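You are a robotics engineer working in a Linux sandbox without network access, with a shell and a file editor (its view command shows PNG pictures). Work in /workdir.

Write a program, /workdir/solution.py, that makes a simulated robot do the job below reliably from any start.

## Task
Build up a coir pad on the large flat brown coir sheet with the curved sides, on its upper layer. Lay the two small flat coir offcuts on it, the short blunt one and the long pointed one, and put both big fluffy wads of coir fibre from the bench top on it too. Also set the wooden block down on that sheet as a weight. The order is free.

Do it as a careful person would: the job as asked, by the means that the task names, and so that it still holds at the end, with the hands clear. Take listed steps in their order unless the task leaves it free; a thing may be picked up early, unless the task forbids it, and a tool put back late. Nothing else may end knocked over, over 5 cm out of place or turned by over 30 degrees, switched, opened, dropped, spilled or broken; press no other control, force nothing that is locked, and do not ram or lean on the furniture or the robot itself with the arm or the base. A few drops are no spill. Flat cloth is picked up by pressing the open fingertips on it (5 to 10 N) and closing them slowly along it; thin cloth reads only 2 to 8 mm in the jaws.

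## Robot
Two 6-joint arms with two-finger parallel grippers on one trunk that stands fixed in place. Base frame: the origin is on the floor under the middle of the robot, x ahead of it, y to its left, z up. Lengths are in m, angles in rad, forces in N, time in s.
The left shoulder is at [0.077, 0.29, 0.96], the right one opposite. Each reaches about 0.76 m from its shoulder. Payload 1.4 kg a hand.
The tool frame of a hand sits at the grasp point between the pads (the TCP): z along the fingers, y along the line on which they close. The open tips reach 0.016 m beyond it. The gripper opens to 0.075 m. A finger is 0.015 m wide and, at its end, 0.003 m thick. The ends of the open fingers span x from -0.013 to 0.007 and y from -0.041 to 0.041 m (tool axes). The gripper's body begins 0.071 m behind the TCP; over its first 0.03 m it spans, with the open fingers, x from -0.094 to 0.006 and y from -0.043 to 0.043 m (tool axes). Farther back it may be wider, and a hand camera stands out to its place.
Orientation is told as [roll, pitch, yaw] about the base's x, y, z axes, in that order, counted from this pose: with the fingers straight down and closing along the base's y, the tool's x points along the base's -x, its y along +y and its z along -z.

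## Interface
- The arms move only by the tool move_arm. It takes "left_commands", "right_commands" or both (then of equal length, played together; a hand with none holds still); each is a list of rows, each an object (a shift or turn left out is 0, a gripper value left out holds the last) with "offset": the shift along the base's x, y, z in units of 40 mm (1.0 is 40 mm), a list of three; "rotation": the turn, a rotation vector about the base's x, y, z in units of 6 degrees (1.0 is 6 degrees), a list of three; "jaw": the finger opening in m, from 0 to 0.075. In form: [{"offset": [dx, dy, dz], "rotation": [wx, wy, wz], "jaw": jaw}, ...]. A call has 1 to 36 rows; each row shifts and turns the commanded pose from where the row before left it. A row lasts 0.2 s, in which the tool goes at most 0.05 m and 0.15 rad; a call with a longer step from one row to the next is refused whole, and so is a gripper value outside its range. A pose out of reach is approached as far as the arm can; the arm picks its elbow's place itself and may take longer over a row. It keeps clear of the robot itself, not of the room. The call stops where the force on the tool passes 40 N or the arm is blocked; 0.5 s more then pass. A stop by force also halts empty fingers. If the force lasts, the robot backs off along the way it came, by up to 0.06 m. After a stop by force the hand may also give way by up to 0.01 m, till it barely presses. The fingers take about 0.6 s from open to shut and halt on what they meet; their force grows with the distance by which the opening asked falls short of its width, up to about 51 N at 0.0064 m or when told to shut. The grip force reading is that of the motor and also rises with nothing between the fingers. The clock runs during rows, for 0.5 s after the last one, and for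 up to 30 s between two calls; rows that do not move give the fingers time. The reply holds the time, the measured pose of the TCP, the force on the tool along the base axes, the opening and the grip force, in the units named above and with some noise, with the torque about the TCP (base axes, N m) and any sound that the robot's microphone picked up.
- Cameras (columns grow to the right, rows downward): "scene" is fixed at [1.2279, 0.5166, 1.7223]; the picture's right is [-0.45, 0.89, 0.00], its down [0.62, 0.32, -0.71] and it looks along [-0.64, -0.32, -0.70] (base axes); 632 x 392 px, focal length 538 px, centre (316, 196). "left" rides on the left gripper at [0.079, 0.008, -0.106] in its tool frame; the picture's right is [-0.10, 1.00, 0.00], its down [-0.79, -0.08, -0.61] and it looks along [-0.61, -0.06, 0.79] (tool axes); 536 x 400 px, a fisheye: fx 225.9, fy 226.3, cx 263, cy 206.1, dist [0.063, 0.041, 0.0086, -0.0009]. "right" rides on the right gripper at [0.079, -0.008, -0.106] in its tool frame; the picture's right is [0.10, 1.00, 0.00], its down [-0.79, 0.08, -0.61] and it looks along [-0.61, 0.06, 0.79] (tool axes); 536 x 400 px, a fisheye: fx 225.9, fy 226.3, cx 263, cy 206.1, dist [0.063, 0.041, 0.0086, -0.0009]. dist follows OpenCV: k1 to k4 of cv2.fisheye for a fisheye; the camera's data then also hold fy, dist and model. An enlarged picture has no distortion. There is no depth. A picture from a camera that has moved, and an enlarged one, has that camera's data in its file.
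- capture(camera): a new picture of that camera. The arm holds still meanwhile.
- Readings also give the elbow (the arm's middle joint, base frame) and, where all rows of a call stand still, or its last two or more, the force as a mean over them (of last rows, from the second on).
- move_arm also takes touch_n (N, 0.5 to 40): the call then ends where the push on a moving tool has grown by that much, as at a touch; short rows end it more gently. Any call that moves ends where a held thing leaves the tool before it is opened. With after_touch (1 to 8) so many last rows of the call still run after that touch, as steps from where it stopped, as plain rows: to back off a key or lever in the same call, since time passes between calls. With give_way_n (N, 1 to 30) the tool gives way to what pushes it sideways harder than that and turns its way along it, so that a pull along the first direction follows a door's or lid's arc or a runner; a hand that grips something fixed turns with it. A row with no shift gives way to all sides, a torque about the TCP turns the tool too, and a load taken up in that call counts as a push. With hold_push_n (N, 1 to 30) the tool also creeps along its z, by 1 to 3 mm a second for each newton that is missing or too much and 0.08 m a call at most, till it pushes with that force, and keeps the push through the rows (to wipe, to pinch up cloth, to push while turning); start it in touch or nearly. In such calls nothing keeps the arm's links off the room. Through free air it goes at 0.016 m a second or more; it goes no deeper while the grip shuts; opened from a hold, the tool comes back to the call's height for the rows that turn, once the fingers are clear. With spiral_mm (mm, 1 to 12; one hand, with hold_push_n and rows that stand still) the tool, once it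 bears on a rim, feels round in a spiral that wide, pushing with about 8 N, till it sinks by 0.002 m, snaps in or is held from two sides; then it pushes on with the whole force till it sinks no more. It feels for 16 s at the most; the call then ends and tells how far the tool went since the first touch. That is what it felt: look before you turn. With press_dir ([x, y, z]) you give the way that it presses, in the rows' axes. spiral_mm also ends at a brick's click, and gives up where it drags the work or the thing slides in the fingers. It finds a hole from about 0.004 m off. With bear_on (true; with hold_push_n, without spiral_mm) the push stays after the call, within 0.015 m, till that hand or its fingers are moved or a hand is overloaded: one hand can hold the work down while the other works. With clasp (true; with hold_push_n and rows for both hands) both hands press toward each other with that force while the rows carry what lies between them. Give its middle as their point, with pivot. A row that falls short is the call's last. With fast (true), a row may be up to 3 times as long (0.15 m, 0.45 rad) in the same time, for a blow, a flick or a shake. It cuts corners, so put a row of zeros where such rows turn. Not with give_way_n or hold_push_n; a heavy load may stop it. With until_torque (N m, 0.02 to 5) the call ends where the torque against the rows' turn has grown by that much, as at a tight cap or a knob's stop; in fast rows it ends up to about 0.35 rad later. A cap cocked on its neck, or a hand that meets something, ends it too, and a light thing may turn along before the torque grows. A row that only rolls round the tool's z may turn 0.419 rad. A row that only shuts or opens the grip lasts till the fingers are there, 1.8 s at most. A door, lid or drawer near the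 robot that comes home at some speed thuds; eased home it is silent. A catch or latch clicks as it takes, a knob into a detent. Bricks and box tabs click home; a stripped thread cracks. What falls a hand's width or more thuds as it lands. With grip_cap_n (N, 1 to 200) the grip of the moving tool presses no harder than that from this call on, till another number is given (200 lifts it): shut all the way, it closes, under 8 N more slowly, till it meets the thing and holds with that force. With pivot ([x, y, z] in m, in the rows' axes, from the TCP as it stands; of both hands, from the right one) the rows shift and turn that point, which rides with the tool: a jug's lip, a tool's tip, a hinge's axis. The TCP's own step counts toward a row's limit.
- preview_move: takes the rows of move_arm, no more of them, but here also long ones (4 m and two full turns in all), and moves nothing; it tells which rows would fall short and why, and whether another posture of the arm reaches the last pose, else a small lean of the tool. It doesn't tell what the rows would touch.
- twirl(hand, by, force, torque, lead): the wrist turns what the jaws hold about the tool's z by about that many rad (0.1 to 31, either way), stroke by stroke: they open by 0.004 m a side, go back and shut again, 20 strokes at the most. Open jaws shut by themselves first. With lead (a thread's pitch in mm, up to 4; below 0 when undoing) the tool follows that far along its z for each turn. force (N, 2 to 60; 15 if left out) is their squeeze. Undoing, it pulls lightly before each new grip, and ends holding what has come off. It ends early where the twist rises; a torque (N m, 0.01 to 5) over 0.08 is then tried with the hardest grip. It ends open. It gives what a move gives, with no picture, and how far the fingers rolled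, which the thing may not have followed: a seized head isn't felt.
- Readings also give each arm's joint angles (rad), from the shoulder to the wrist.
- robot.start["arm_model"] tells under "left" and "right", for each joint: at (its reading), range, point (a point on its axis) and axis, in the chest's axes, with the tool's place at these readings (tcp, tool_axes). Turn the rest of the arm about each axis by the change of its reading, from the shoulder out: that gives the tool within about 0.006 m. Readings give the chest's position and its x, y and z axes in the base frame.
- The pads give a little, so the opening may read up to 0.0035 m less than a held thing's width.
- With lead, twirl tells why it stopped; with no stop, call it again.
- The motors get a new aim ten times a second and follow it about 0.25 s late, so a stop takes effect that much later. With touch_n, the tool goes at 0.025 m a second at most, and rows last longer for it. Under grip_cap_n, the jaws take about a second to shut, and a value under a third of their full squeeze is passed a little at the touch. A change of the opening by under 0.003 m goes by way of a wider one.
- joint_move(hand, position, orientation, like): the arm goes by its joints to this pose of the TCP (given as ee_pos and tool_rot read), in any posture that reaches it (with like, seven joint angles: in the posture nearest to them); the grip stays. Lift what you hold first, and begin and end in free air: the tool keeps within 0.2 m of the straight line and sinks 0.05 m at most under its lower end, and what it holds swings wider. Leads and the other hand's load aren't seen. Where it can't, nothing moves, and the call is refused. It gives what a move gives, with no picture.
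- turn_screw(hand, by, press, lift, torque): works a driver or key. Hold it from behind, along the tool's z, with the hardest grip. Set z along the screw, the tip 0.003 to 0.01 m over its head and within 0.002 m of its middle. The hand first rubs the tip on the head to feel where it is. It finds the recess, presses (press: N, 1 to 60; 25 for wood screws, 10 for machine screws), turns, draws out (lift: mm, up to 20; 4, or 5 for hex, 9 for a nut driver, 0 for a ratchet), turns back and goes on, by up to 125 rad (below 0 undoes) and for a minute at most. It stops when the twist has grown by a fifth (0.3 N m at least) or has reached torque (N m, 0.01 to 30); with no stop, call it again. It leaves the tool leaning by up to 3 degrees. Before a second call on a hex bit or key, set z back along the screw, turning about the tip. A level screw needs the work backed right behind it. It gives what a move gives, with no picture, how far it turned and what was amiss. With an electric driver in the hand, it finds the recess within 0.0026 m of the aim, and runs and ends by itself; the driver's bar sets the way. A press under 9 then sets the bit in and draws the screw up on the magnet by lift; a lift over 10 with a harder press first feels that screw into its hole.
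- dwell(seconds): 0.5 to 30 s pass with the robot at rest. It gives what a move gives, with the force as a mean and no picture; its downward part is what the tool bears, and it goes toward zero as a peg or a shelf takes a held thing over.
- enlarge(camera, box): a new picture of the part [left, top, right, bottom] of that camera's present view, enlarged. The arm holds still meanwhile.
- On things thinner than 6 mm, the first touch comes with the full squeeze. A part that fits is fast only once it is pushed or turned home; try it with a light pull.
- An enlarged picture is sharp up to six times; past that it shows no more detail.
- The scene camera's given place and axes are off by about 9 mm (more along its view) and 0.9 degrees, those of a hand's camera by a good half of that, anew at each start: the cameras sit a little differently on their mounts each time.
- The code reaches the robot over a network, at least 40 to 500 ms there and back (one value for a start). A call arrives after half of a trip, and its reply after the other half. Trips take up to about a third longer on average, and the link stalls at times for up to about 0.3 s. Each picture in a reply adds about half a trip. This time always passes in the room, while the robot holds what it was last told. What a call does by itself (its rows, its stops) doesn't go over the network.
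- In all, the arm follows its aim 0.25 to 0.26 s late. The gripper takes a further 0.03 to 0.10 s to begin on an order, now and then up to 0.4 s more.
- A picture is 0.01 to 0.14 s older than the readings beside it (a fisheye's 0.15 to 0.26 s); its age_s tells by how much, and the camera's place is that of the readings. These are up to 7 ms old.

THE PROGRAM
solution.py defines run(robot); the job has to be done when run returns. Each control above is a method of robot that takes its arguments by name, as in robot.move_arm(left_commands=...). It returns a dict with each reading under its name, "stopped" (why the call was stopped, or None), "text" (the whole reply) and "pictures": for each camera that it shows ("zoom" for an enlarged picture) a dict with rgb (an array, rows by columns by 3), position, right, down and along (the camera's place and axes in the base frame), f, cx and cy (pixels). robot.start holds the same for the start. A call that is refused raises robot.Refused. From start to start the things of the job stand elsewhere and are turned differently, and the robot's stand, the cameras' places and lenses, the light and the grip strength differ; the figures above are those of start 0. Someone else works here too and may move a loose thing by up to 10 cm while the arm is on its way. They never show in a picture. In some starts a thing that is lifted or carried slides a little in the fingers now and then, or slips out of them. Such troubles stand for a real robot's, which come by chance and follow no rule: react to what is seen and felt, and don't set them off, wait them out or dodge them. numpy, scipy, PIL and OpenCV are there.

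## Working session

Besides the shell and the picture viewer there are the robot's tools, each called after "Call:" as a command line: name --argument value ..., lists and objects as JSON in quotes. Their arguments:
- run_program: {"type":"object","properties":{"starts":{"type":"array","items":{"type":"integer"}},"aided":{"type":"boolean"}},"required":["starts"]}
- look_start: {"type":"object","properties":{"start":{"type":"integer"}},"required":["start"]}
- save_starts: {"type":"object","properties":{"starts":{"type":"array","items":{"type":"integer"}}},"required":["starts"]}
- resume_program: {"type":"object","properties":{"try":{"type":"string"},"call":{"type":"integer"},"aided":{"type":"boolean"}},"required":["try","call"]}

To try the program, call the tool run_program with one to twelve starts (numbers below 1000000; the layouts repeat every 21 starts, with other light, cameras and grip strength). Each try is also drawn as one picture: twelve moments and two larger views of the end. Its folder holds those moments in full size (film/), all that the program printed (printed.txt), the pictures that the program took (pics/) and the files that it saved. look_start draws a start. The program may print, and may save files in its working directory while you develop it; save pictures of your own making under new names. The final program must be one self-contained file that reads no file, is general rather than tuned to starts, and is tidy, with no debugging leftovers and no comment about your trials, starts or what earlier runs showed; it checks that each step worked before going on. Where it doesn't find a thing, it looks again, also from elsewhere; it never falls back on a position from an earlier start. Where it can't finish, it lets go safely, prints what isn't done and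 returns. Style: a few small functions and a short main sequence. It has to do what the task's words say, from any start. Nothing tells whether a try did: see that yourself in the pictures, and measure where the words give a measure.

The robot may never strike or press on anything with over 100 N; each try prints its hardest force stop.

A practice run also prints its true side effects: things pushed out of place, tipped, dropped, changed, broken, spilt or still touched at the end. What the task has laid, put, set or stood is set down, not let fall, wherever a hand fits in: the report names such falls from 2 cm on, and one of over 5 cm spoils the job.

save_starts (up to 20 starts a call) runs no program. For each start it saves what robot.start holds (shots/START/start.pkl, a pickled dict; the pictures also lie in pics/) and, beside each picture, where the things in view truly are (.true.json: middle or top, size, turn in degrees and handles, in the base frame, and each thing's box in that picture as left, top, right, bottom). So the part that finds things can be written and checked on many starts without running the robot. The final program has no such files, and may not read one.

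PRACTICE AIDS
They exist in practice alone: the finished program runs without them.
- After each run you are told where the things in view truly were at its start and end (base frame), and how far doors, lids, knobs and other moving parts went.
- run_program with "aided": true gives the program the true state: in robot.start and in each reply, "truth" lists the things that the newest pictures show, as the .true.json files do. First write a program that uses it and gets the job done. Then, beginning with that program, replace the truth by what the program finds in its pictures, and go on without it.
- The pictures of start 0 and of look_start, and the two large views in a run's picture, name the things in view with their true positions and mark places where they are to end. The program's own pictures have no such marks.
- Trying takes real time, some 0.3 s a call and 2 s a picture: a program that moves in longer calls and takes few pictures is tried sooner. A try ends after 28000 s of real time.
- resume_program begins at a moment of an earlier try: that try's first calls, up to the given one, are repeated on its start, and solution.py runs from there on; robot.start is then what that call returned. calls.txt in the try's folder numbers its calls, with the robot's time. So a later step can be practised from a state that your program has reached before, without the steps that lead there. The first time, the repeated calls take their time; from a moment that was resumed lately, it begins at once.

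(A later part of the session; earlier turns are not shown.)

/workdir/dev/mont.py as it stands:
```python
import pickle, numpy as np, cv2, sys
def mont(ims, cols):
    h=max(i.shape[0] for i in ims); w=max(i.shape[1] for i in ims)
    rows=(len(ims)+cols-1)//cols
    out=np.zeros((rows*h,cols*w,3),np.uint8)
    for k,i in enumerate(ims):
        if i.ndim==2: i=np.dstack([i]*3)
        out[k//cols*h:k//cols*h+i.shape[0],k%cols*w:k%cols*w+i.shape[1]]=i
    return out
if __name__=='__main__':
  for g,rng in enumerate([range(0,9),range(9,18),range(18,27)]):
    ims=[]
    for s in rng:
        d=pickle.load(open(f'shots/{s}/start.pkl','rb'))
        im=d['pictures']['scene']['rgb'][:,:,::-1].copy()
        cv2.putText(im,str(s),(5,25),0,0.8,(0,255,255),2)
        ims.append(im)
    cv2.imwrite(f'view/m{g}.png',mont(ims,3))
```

```bash
cd /workdir; cut -c1-330 runs/005_start0/printed.txt | head -22; ls runs/005_start0 runs/005_start0/pics; cat runs/005_start0/calls.txt | cut -c1-200 | head; cat > dev/pm.py <<'E'
import sys,glob,cv2
from mont import mont
d=sys.argv[1]; cols=int(sys.argv[2]); sc=float(sys.argv[3]) if len(sys.argv)>3 else 1
fs=sorted(glob.glob(d+'/pics/*.png'))
if len(sys.argv)>4:
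    want=[]
    for w in sys.argv[4].split(','):
        if '-' in w: a,b=w.split('-'); want+=range(int(a),int(b)+1)
        else: want.append(int(w))
    fs=[f for f in fs if int(f.split('/')[-1][:3]) in want]
else: fs=[f for f in fs if '/000_' not in f]
ims=[]
for f in fs:
    im=cv2.imread(f); im=cv2.resize(im,None,fx=sc,fy=sc,interpolation=cv2.INTER_AREA if sc<1 else cv2.INTER_CUBIC)
    cv2.putText(im,f.split('/')[-1][:-4],(5,20),0,0.6,(0,255,255),2); ims.append(im)
cv2.imwrite('/workdir/view/t.png',mont(ims,cols))
E
python3 dev/pm.py runs/005_start0 3
```

```text
go [ 0.48  -0.25   0.871] -1.2740903539558606
2.1s t 2.8 [0.4797, -0.248, 0.873] [0.0, -0.004, -1.264] F [-8.2, 0.3, 0.2] M [0.0, 0.01, 0.06] gap 0.05 0.0 None []
by [0, 0, 0]
0.5s t 3.8 [0.4799, -0.2479, 0.8731] [0.0, -0.004, -1.264] F [-5.8, 0.2, -1.0] M [-0.01, 0.01, 0.03] gap 0.05 0.1 None []
by [0, 0, 0]
0.5s t 4.8 [0.4799, -0.2479, 0.8731] [0.0, -0.004, -1.264] F [-5.9, 0.0, -1.0] M [0.02, 0.01, 0.06] gap 0.05 0.1 None []
go [ 0.48  -0.25   0.791] -1.2740903539558606
0.9s t 6.2 [0.4867, -0.2498, 0.7947] [0.014, -0.004, -1.274] F [-0.1, 1.2, 2.3] M [-0.01, 0.03, 0.03] gap 0.05 0.0 None []
by [0, 0, -0.04]
2.3s t 9.0 [0.483, -0.2507, 0.7684] [0.012, -0.002, -1.276] F [0.1, 0.4, 0.9] M [0.0, 0.07, -0.01] gap 0.05 0.0 stopped in row 10 (right hand): the force on the tool changed by as much as was asked; the commanded pose now lies on the row's line, as far along as the tool got []
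['time_s: 9.0', "right joints allow a turn about the tool's z of: [0.698, -3.491]", "stopped in row 10 (right hand): the force on the tool changed by as much as was asked; the commanded pose now lies on the row's line, as far along as the tool got"]
2.1s t 11.0 [0.4857, -0.2506, 0.7673] [0.024, -0.004, -1.276] F [-0.7, 0.2, 6.6] M [-0.11, 0.13, -0.03] gap 0.05 0.4 None []
['time_s: 11.0', "right joints allow a turn about the tool's z of: [0.698, -3.491]"]
4.5s t 14.4 [0.4883, -0.2492, 0.7649] [0.035, 0.009, -1.272] F [-3.7, -1.2, 8.0] M [-0.01, -0.03, 0.01] gap 0.0 39.7 None []
['time_s: 14.4', "right joints allow a turn about the tool's z of: [0.698, -3.491]"]
[{'name': 'narrow coir offcut', 'centre': [0.509, -0.241, 0.751], 'corners': [[0.548, -0.244, 0.751], [0.544, -0.217, 0.751], [0.468, -0.236, 0.751], [0.479, -0.267, 0.751]], 'top_z': 0.751, 'own_corners': [[0.468, -0.236, 0.751], [0.479, -0.267, 0.751], [0.548, -0.244, 0.751], [0.544, -0.217, 0.751]], 'lies_open': 1.0}]
by [0, 0, 0.08]
1.9s t 16.3 [0.4803, -0.2508, 0.8149] [-0.002, 0.009, -1.276] F [3.3, -1.0, -2.5] M [0.08, -0.07, 0.04] gap 0.0 39.4 None []
[{'name': 'narrow coir offcut', 'centre': [0.505, -0.242, 0.751], 'corners': [[0.543, -0.246, 0.751], [0.539, -0.219, 0.751], [0.463, -0.236, 0.751], [0.474, -0.268, 0.751]], 'top_z': 0.751, 'own_corners': [[0.463, -0.236, 0.751], [0.474, -0.268, 0.751], [0.543, -0.246, 0.751], [0.539, -0.219, 0.751]], 'lies_open': 1.0}]
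go [ 0.515 -0.029  0.832] -1.2740903539558606
1.3s t 18.9 [0.5186, -0.0312, 0.8387] [0.007, -0.007, -1.269] F [-0.2, -1.0, 0.8] M [0.06, 0.01, 0.11] gap 0.0 38.9 None []
go [ 0.515 -0.029  0.792] -1.2740903539558606
runs/005_start0:
calls.txt
film
film.png
pics
printed.txt
solution.py

runs/005_start0/pics:
000_left.json
000_left.png
000_right.json
000_right.png
000_scene.json
000_scene.png
004_right.json
004_right.png
007_right.json
007_right.png
009_right.json
009_right.png
013_right.json
013_right.png
015_right.json
015_right.png
016_scene.json
016_scene.png
020_right.json
020_right.png
024_right.json
024_right.png
025_scene.json
025_scene.png
1 2.8 s move_arm
2 3.8 s move_arm
3 4.8 s move_arm
4 4.9 s capture
5 6.2 s move_arm
6 6.3 s capture
7 9.0 s move_arm
8 9.1 s capture
9 11.0 s move_arm
10 14.4 s move_arm
```

View /workdir/view/t.png

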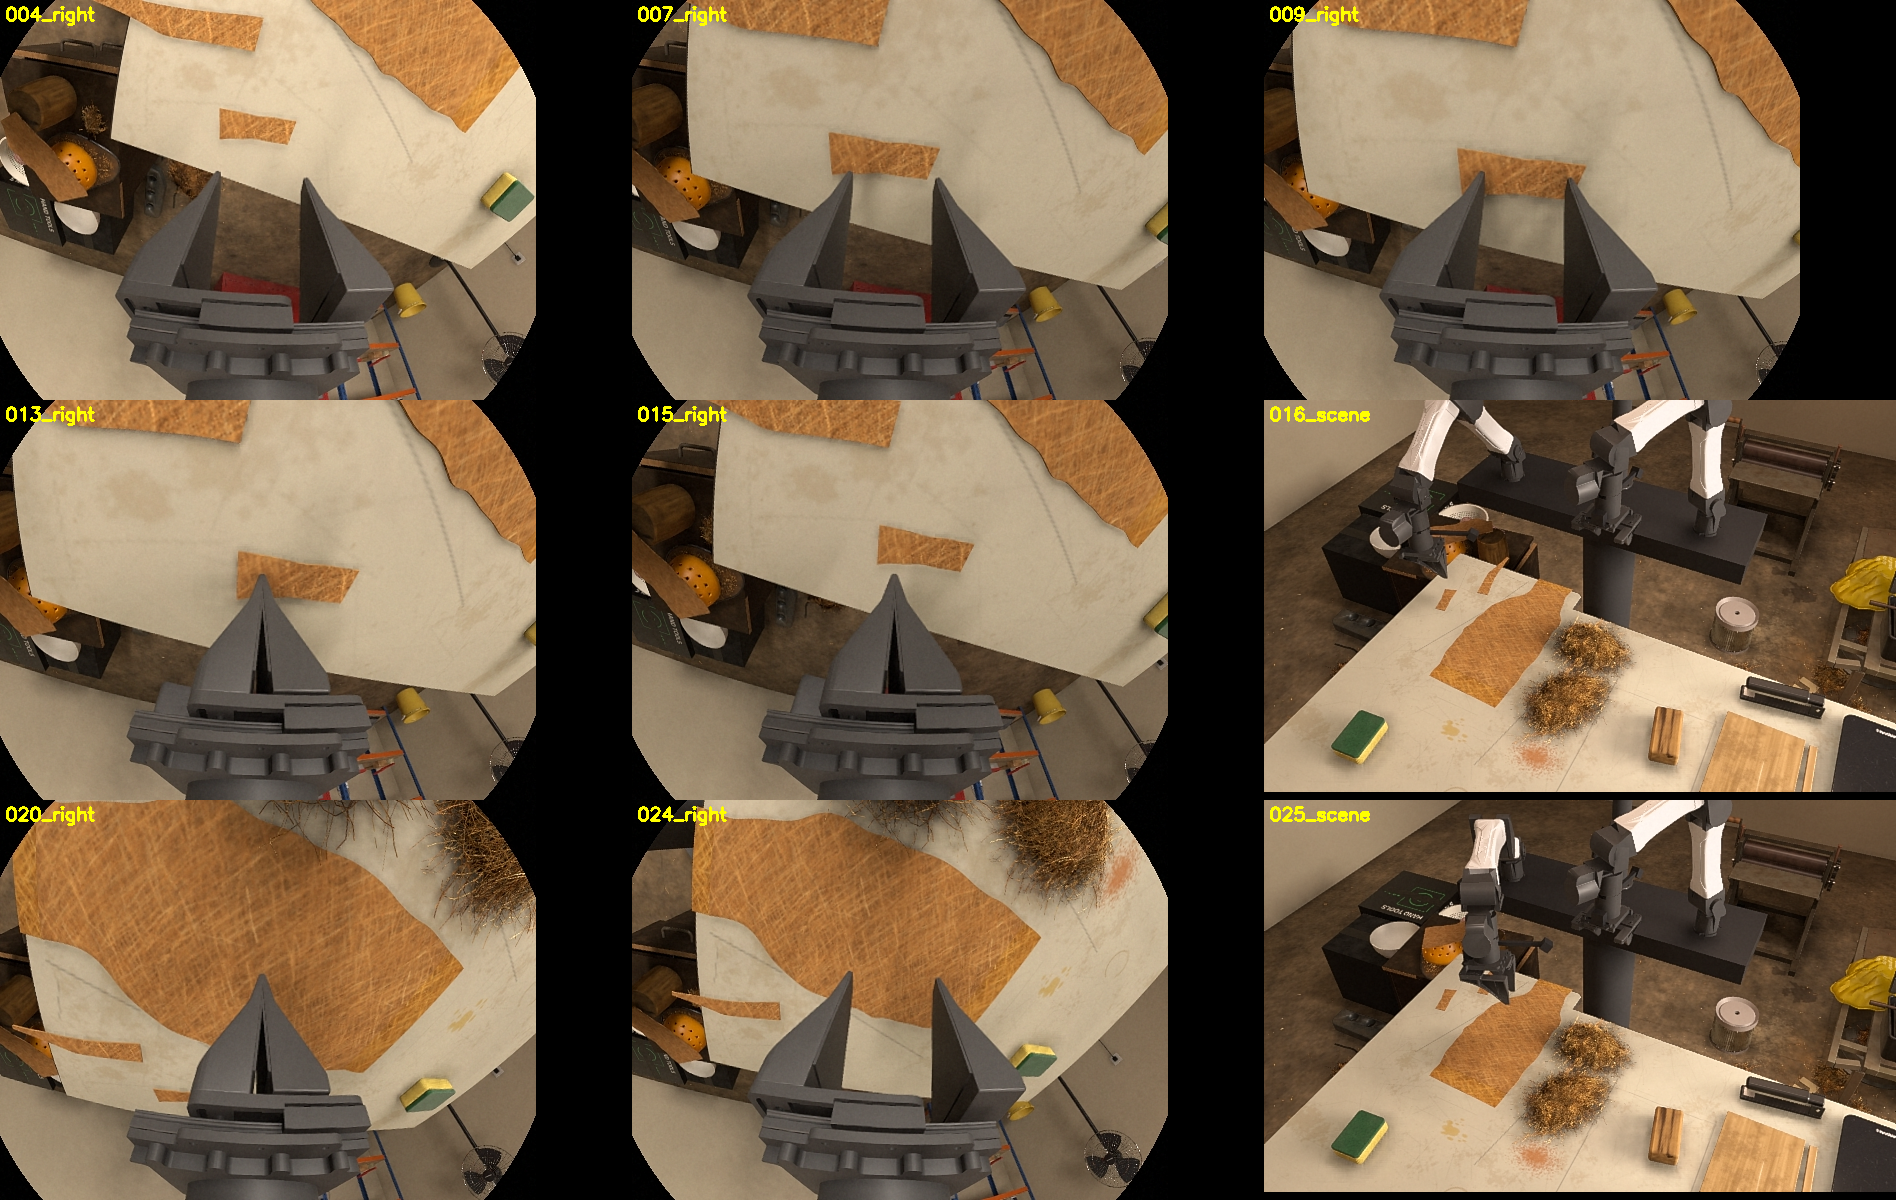

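```bash
cd /workdir; cat > dev/base.py <<'E'
import numpy as np, time, pickle
from scipy.spatial.transform import Rotation as Rot
np.set_printoptions(precision=4,suppress=True,linewidth=200)
class A:
    def __init__(s,robot):
        s.r=robot; s.last={}; s.note(robot.start); s.log=[]
        s.cp={h:s.pos(h) for h in('left','right')}; s.cr={h:s.rot(h) for h in('left','right')}
        s.out=open('log.txt','w')
    def p(s,*a): print(*a,file=s.out,flush=True)
    def note(s,r):
        s.last={**s.last,**r}
        if r.get('truth'):
            t=r['truth']; s.things=t['things'] if isinstance(t,dict) else t
    def pos(s,h): return np.array(s.last[h+'_ee_pos'])
    def rot(s,h): return Rot.from_euler('xyz',s.last[h+'_tool_rot'])
    def show(s,h,tag):
        r=s.last
        s.p(tag,'t',r['time_s'],s.pos(h),'e',np.round((s.pos(h)-s.cp[h])*1000,1),np.round(np.degrees((s.rot(h)*s.cr[h].inv()).as_rotvec()),1),'F',r[h+'_wrist_force'],'M',r[h+'_moment'],'g',r[h+'_finger_gap'],r[h+'_grasp_force'],(r['stopped'] or '')[:70])
    def rows(s,h,rows,tag='rows',**k):
        s.note(s.r.move_arm(**{h+'_commands':rows},**k))
        for w in rows:
            s.cp[h]=s.cp[h]+np.array(w.get('offset',[0,0,0]))*0.04
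            s.cr[h]=Rot.from_rotvec(np.radians(6)*np.array(w.get('rotation',[0,0,0])))*s.cr[h]
        s.show(h,tag)
    def go(s,h,p,R=0,jaw=None,step=0.03,hold=0,**k):
        if not isinstance(R,Rot): R=Rot.from_euler('z',R)
        d=np.array(p)-s.cp[h]; w=(R*s.cr[h].inv()).as_rotvec()
        n=int(max(1,np.ceil(np.linalg.norm(d)/step),np.ceil(np.linalg.norm(w)/0.12)))
        row={'offset':list(d/n/0.04),'rotation':list(np.degrees(w)/n/6)}
        if jaw is not None: row['jaw']=jaw
        s.rows(h,[row]*n+[{}]*hold,'go',**k)
    def jm(s,h,p,R=0):
        if not isinstance(R,Rot): R=Rot.from_euler('z',R)
        s.note(s.r.joint_move(hand=h,position=[float(v) for v in p],orientation=[float(v) for v in R.as_euler('xyz')]))
        s.cp[h]=np.array(p,float); s.cr[h]=R; s.show(h,'jm')
    def by(s,h,d,n,**k):
        s.rows(h,[{'offset':list(np.array(d)/n/0.04)}]*n,'by%s'%list(d),**k)
    def cap(s,c):
        s.note(s.r.capture(camera=c)); s.log.append({k:v for k,v in s.last.items()}); return s.last['pictures'][c]
    def save(s): pickle.dump(s.log,open('caps.pkl','wb'))
    def thing(s,n): return [o for o in s.things if n in o['name']]
E
cat dev/base.py > solution.py; cat >> solution.py <<'E'
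def run(robot):
    a=A(robot); h='right'
    c=np.array(a.thing('narrow')[0]['centre']); g=np.array(a.thing('ply')[0]['centre']); yaw=np.radians(17-90)
    a.go('left',[0.3,0.35,1.0])
    a.go(h,c+[0,0,0.12],yaw,hold=2); a.cap(h)
    for d in [-0.02]*4+[0.02]*4: a.by(h,[0,0,d],1)
    for d in [-0.003]*5+[0.003]*5: a.by(h,[0,0,d],1)
    a.note(robot.dwell(seconds=3)); a.show(h,'dwell')
    a.p(robot.preview_move(right_commands=[{}]))
    a.by(h,[0,0,-0.08],3); a.by(h,[0,0,0],3); a.cap(h)
    a.by(h,[0,0,0.08],3); a.by(h,[0,0,0],3); a.cap(h)
    a.jm(h,c+[0,0,0.06],yaw); a.by(h,[0,0,0],3); a.cap(h)
    for y in (yaw,0,np.radians(90)):
        for p in (c+[0,0,0.2],g+[0,-0.08,0.2],g+[0,-0.08,0.08],g+[-0.12,-0.12,0.08],c+[0,0,0.06]):
            a.go(h,p,y,hold=2); a.cap(h)
    a.save()
E
```

```text
(no output)
```

Call:
run_program --starts '[0,2,11]' --aided true

```text
start 0: the program ran to its end; ended at 65 s after 62 calls; force stops 0; side effects: none; picture: runs/006_start0/film.png
truly, at the start (base frame, m): narrow coir offcut middle [0.48, -0.25, 0.751], its own corners [[0.438, -0.246, 0.751], [0.45, -0.277, 0.751], [0.518, -0.253, 0.751], [0.514, -0.226, 0.751]], 100% lying open; pale coir ply middle [0.515, -0.029, 0.752], its own corners [[0.346, 0.035, 0.752], [0.349, -0.064, 0.752], [0.682, -0.126, 0.752], [0.687, 0.057, 0.752]], 100% lying open; pointed coir offcut middle [0.367, -0.182, 0.751], its own corners [[0.289, -0.184, 0.751], [0.289, -0.19, 0.751], [0.447, -0.183, 0.751], [0.442, -0.154, 0.751]], 100% lying open; coir wad middle [0.483, 0.163, 0.77]; coir wad middle [0.651, 0.182, 0.763]; wooden pressing block middle [0.641, 0.409, 0.77], turned -167.0 degrees; long coir sheet middle [0.525, -0.029, 0.751], its own corners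 [[0.326, 0.036, 0.751], [0.328, -0.064, 0.751], [0.722, -0.126, 0.751], [0.729, 0.054, 0.751]], 100% lying open
truly, at the end (base frame, m): narrow coir offcut middle [0.48, -0.25, 0.751], its own corners [[0.438, -0.246, 0.751], [0.45, -0.277, 0.751], [0.518, -0.253, 0.751], [0.514, -0.226, 0.751]], 100% lying open; pale coir ply middle [0.515, -0.029, 0.752], its own corners [[0.346, 0.035, 0.752], [0.349, -0.064, 0.752], [0.682, -0.126, 0.752], [0.687, 0.057, 0.752]], 100% lying open; pointed coir offcut middle [0.367, -0.182, 0.751], its own corners [[0.289, -0.184, 0.751], [0.289, -0.19, 0.751], [0.447, -0.183, 0.751], [0.442, -0.154, 0.751]], 100% lying open; coir wad middle [0.483, 0.163, 0.77]; coir wad middle [0.651, 0.182, 0.763]; wooden pressing block middle [0.641, 0.409, 0.77], turned -167.0 degrees; stapler arm middle [0.445, 0.598, 0.788], turned to -0.0 degrees (shut 0.0, open 5.0); long coir sheet middle [0.525, -0.029, 0.751], its own corners [[0.326, 0.036, 0.751], [0.328, -0.064, 0.751], [0.722, -0.126, 0.751], [0.729, 0.054, 0.751]], 100% lying open; black stapler middle [0.445, 0.6, 0.77], turned -82.0 degrees
truly, parts that move: stapler arm turns from 0 (shut) to 5 (open) degrees: -0 at the start, -0 to -0 on the way, -0 at the end

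start 2: the program ran to its end; ended at 75 s after 62 calls; force stops 0; side effects: none; picture: runs/006_start2/film.png
truly, at the start (base frame, m): narrow coir offcut middle [0.38, -0.25, 0.751], its own corners [[0.338, -0.245, 0.751], [0.35, -0.277, 0.751], [0.418, -0.253, 0.751], [0.414, -0.226, 0.751]], 100% lying open; pale coir ply middle [0.415, -0.029, 0.752], its own corners [[0.246, 0.035, 0.752], [0.249, -0.064, 0.752], [0.582, -0.126, 0.752], [0.587, 0.057, 0.752]], 100% lying open; pointed coir offcut middle [0.267, -0.182, 0.751], its own corners [[0.189, -0.184, 0.751], [0.189, -0.19, 0.751], [0.347, -0.183, 0.751], [0.342, -0.154, 0.751]], 100% lying open; coir wad middle [0.383, 0.163, 0.77]; coir wad middle [0.551, 0.182, 0.763]; wooden pressing block middle [0.453, 0.349, 0.77], turned 103.0 degrees; long coir sheet middle [0.425, -0.029, 0.751], its own corners [[0.226, 0.036, 0.751], [0.228, -0.064, 0.751], [0.622, -0.126, 0.751], [0.629, 0.054, 0.751]], 100% lying open
truly, at the end (base frame, m): narrow coir offcut middle [0.38, -0.25, 0.751], its own corners [[0.338, -0.245, 0.751], [0.35, -0.277, 0.751], [0.418, -0.253, 0.751], [0.414, -0.226, 0.751]], 100% lying open; pale coir ply middle [0.415, -0.029, 0.752], its own corners [[0.246, 0.035, 0.752], [0.249, -0.064, 0.752], [0.582, -0.126, 0.752], [0.587, 0.057, 0.752]], 100% lying open; pointed coir offcut middle [0.267, -0.182, 0.751], its own corners [[0.189, -0.184, 0.751], [0.189, -0.19, 0.751], [0.347, -0.183, 0.751], [0.342, -0.154, 0.751]], 100% lying open; coir wad middle [0.383, 0.163, 0.77]; coir wad middle [0.551, 0.182, 0.763]; wooden pressing block middle [0.453, 0.349, 0.77], turned 103.0 degrees; long coir sheet middle [0.425, -0.029, 0.751], its own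 corners [[0.226, 0.036, 0.751], [0.228, -0.064, 0.751], [0.622, -0.126, 0.751], [0.629, 0.054, 0.751]], 100% lying open; stapler arm middle [0.345, 0.598, 0.788], turned to -0.0 degrees (shut 0.0, open 5.0); black stapler middle [0.345, 0.6, 0.77], turned -82.0 degrees; plywood glue board middle [0.52, 0.585, 0.754], turned -90.0 degrees; sponge middle [0.809, -0.145, 0.766]
truly, parts that move: stapler arm turns from 0 (shut) to 5 (open) degrees: -0 at the start, -0 to -0 on the way, -0 at the end

start 11: the program ran to its end; ended at 66 s after 62 calls; force stops 0; side effects: none; picture: runs/006_start11/film.png
truly, at the start (base frame, m): narrow coir offcut middle [0.38, -0.3, 0.751], its own corners [[0.338, -0.296, 0.751], [0.35, -0.327, 0.751], [0.418, -0.303, 0.751], [0.414, -0.276, 0.751]], 100% lying open; pale coir ply middle [0.415, -0.079, 0.752], its own corners [[0.246, -0.015, 0.752], [0.249, -0.114, 0.752], [0.582, -0.176, 0.752], [0.587, 0.007, 0.752]], 100% lying open; pointed coir offcut middle [0.267, -0.232, 0.751], its own corners [[0.189, -0.234, 0.751], [0.189, -0.24, 0.751], [0.347, -0.233, 0.751], [0.342, -0.204, 0.751]], 100% lying open; coir wad middle [0.383, 0.113, 0.77]; coir wad middle [0.551, 0.132, 0.763]; wooden pressing block middle [0.563, 0.332, 0.77], turned -6.0 degrees; long coir sheet middle [0.425, -0.079, 0.751], its own corners [[0.226, -0.014, 0.751], [0.228, -0.114, 0.751], [0.622, -0.176, 0.751], [0.629, 0.004, 0.751]], 100% lying open; stapler arm middle [0.345, 0.548, 0.788], turned to -0.0 degrees (shut 0.0, open 5.0); black stapler middle [0.345, 0.55, 0.77], turned -82.0 degrees; plywood glue board middle [0.52, 0.535, 0.754], turned -90.0 degrees
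truly, at the end (base frame, m): narrow coir offcut middle [0.38, -0.3, 0.751], its own corners [[0.338, -0.296, 0.751], [0.35, -0.327, 0.751], [0.418, -0.303, 0.751], [0.414, -0.276, 0.751]], 100% lying open; pale coir ply middle [0.415, -0.079, 0.752], its own corners [[0.246, -0.015, 0.752], [0.249, -0.114, 0.752], [0.582, -0.176, 0.752], [0.587, 0.007, 0.752]], 100% lying open; pointed coir offcut middle [0.267, -0.232, 0.751], its own corners [[0.189, -0.234, 0.751], [0.189, -0.24, 0.751], [0.347, -0.233, 0.751], [0.342, -0.204, 0.751]], 100% lying open; coir wad middle [0.383, 0.113, 0.77]; coir wad middle [0.551, 0.132, 0.763]; wooden pressing block middle [0.563, 0.332, 0.77], turned -6.0 degrees; long coir sheet middle [0.425, -0.079, 0.751], its own corners [[0.226, -0.014, 0.751], [0.228, -0.114, 0.751], [0.622, -0.176, 0.751], [0.629, 0.004, 0.751]], 100% lying open; stapler arm middle [0.345, 0.548, 0.788], turned to -0.0 degrees (shut 0.0, open 5.0); black stapler middle [0.345, 0.55, 0.77], turned -82.0 degrees; plywood glue board middle [0.52, 0.535, 0.754], turned -90.0 degrees; wooden stirring stick middle [0.51, 0.635, 0.753], turned 2.0 degrees
truly, parts that move: stapler arm turns from 0 (shut) to 5 (open) degrees: -0 at the start, -0 to -0 on the way, -0 at the end
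```

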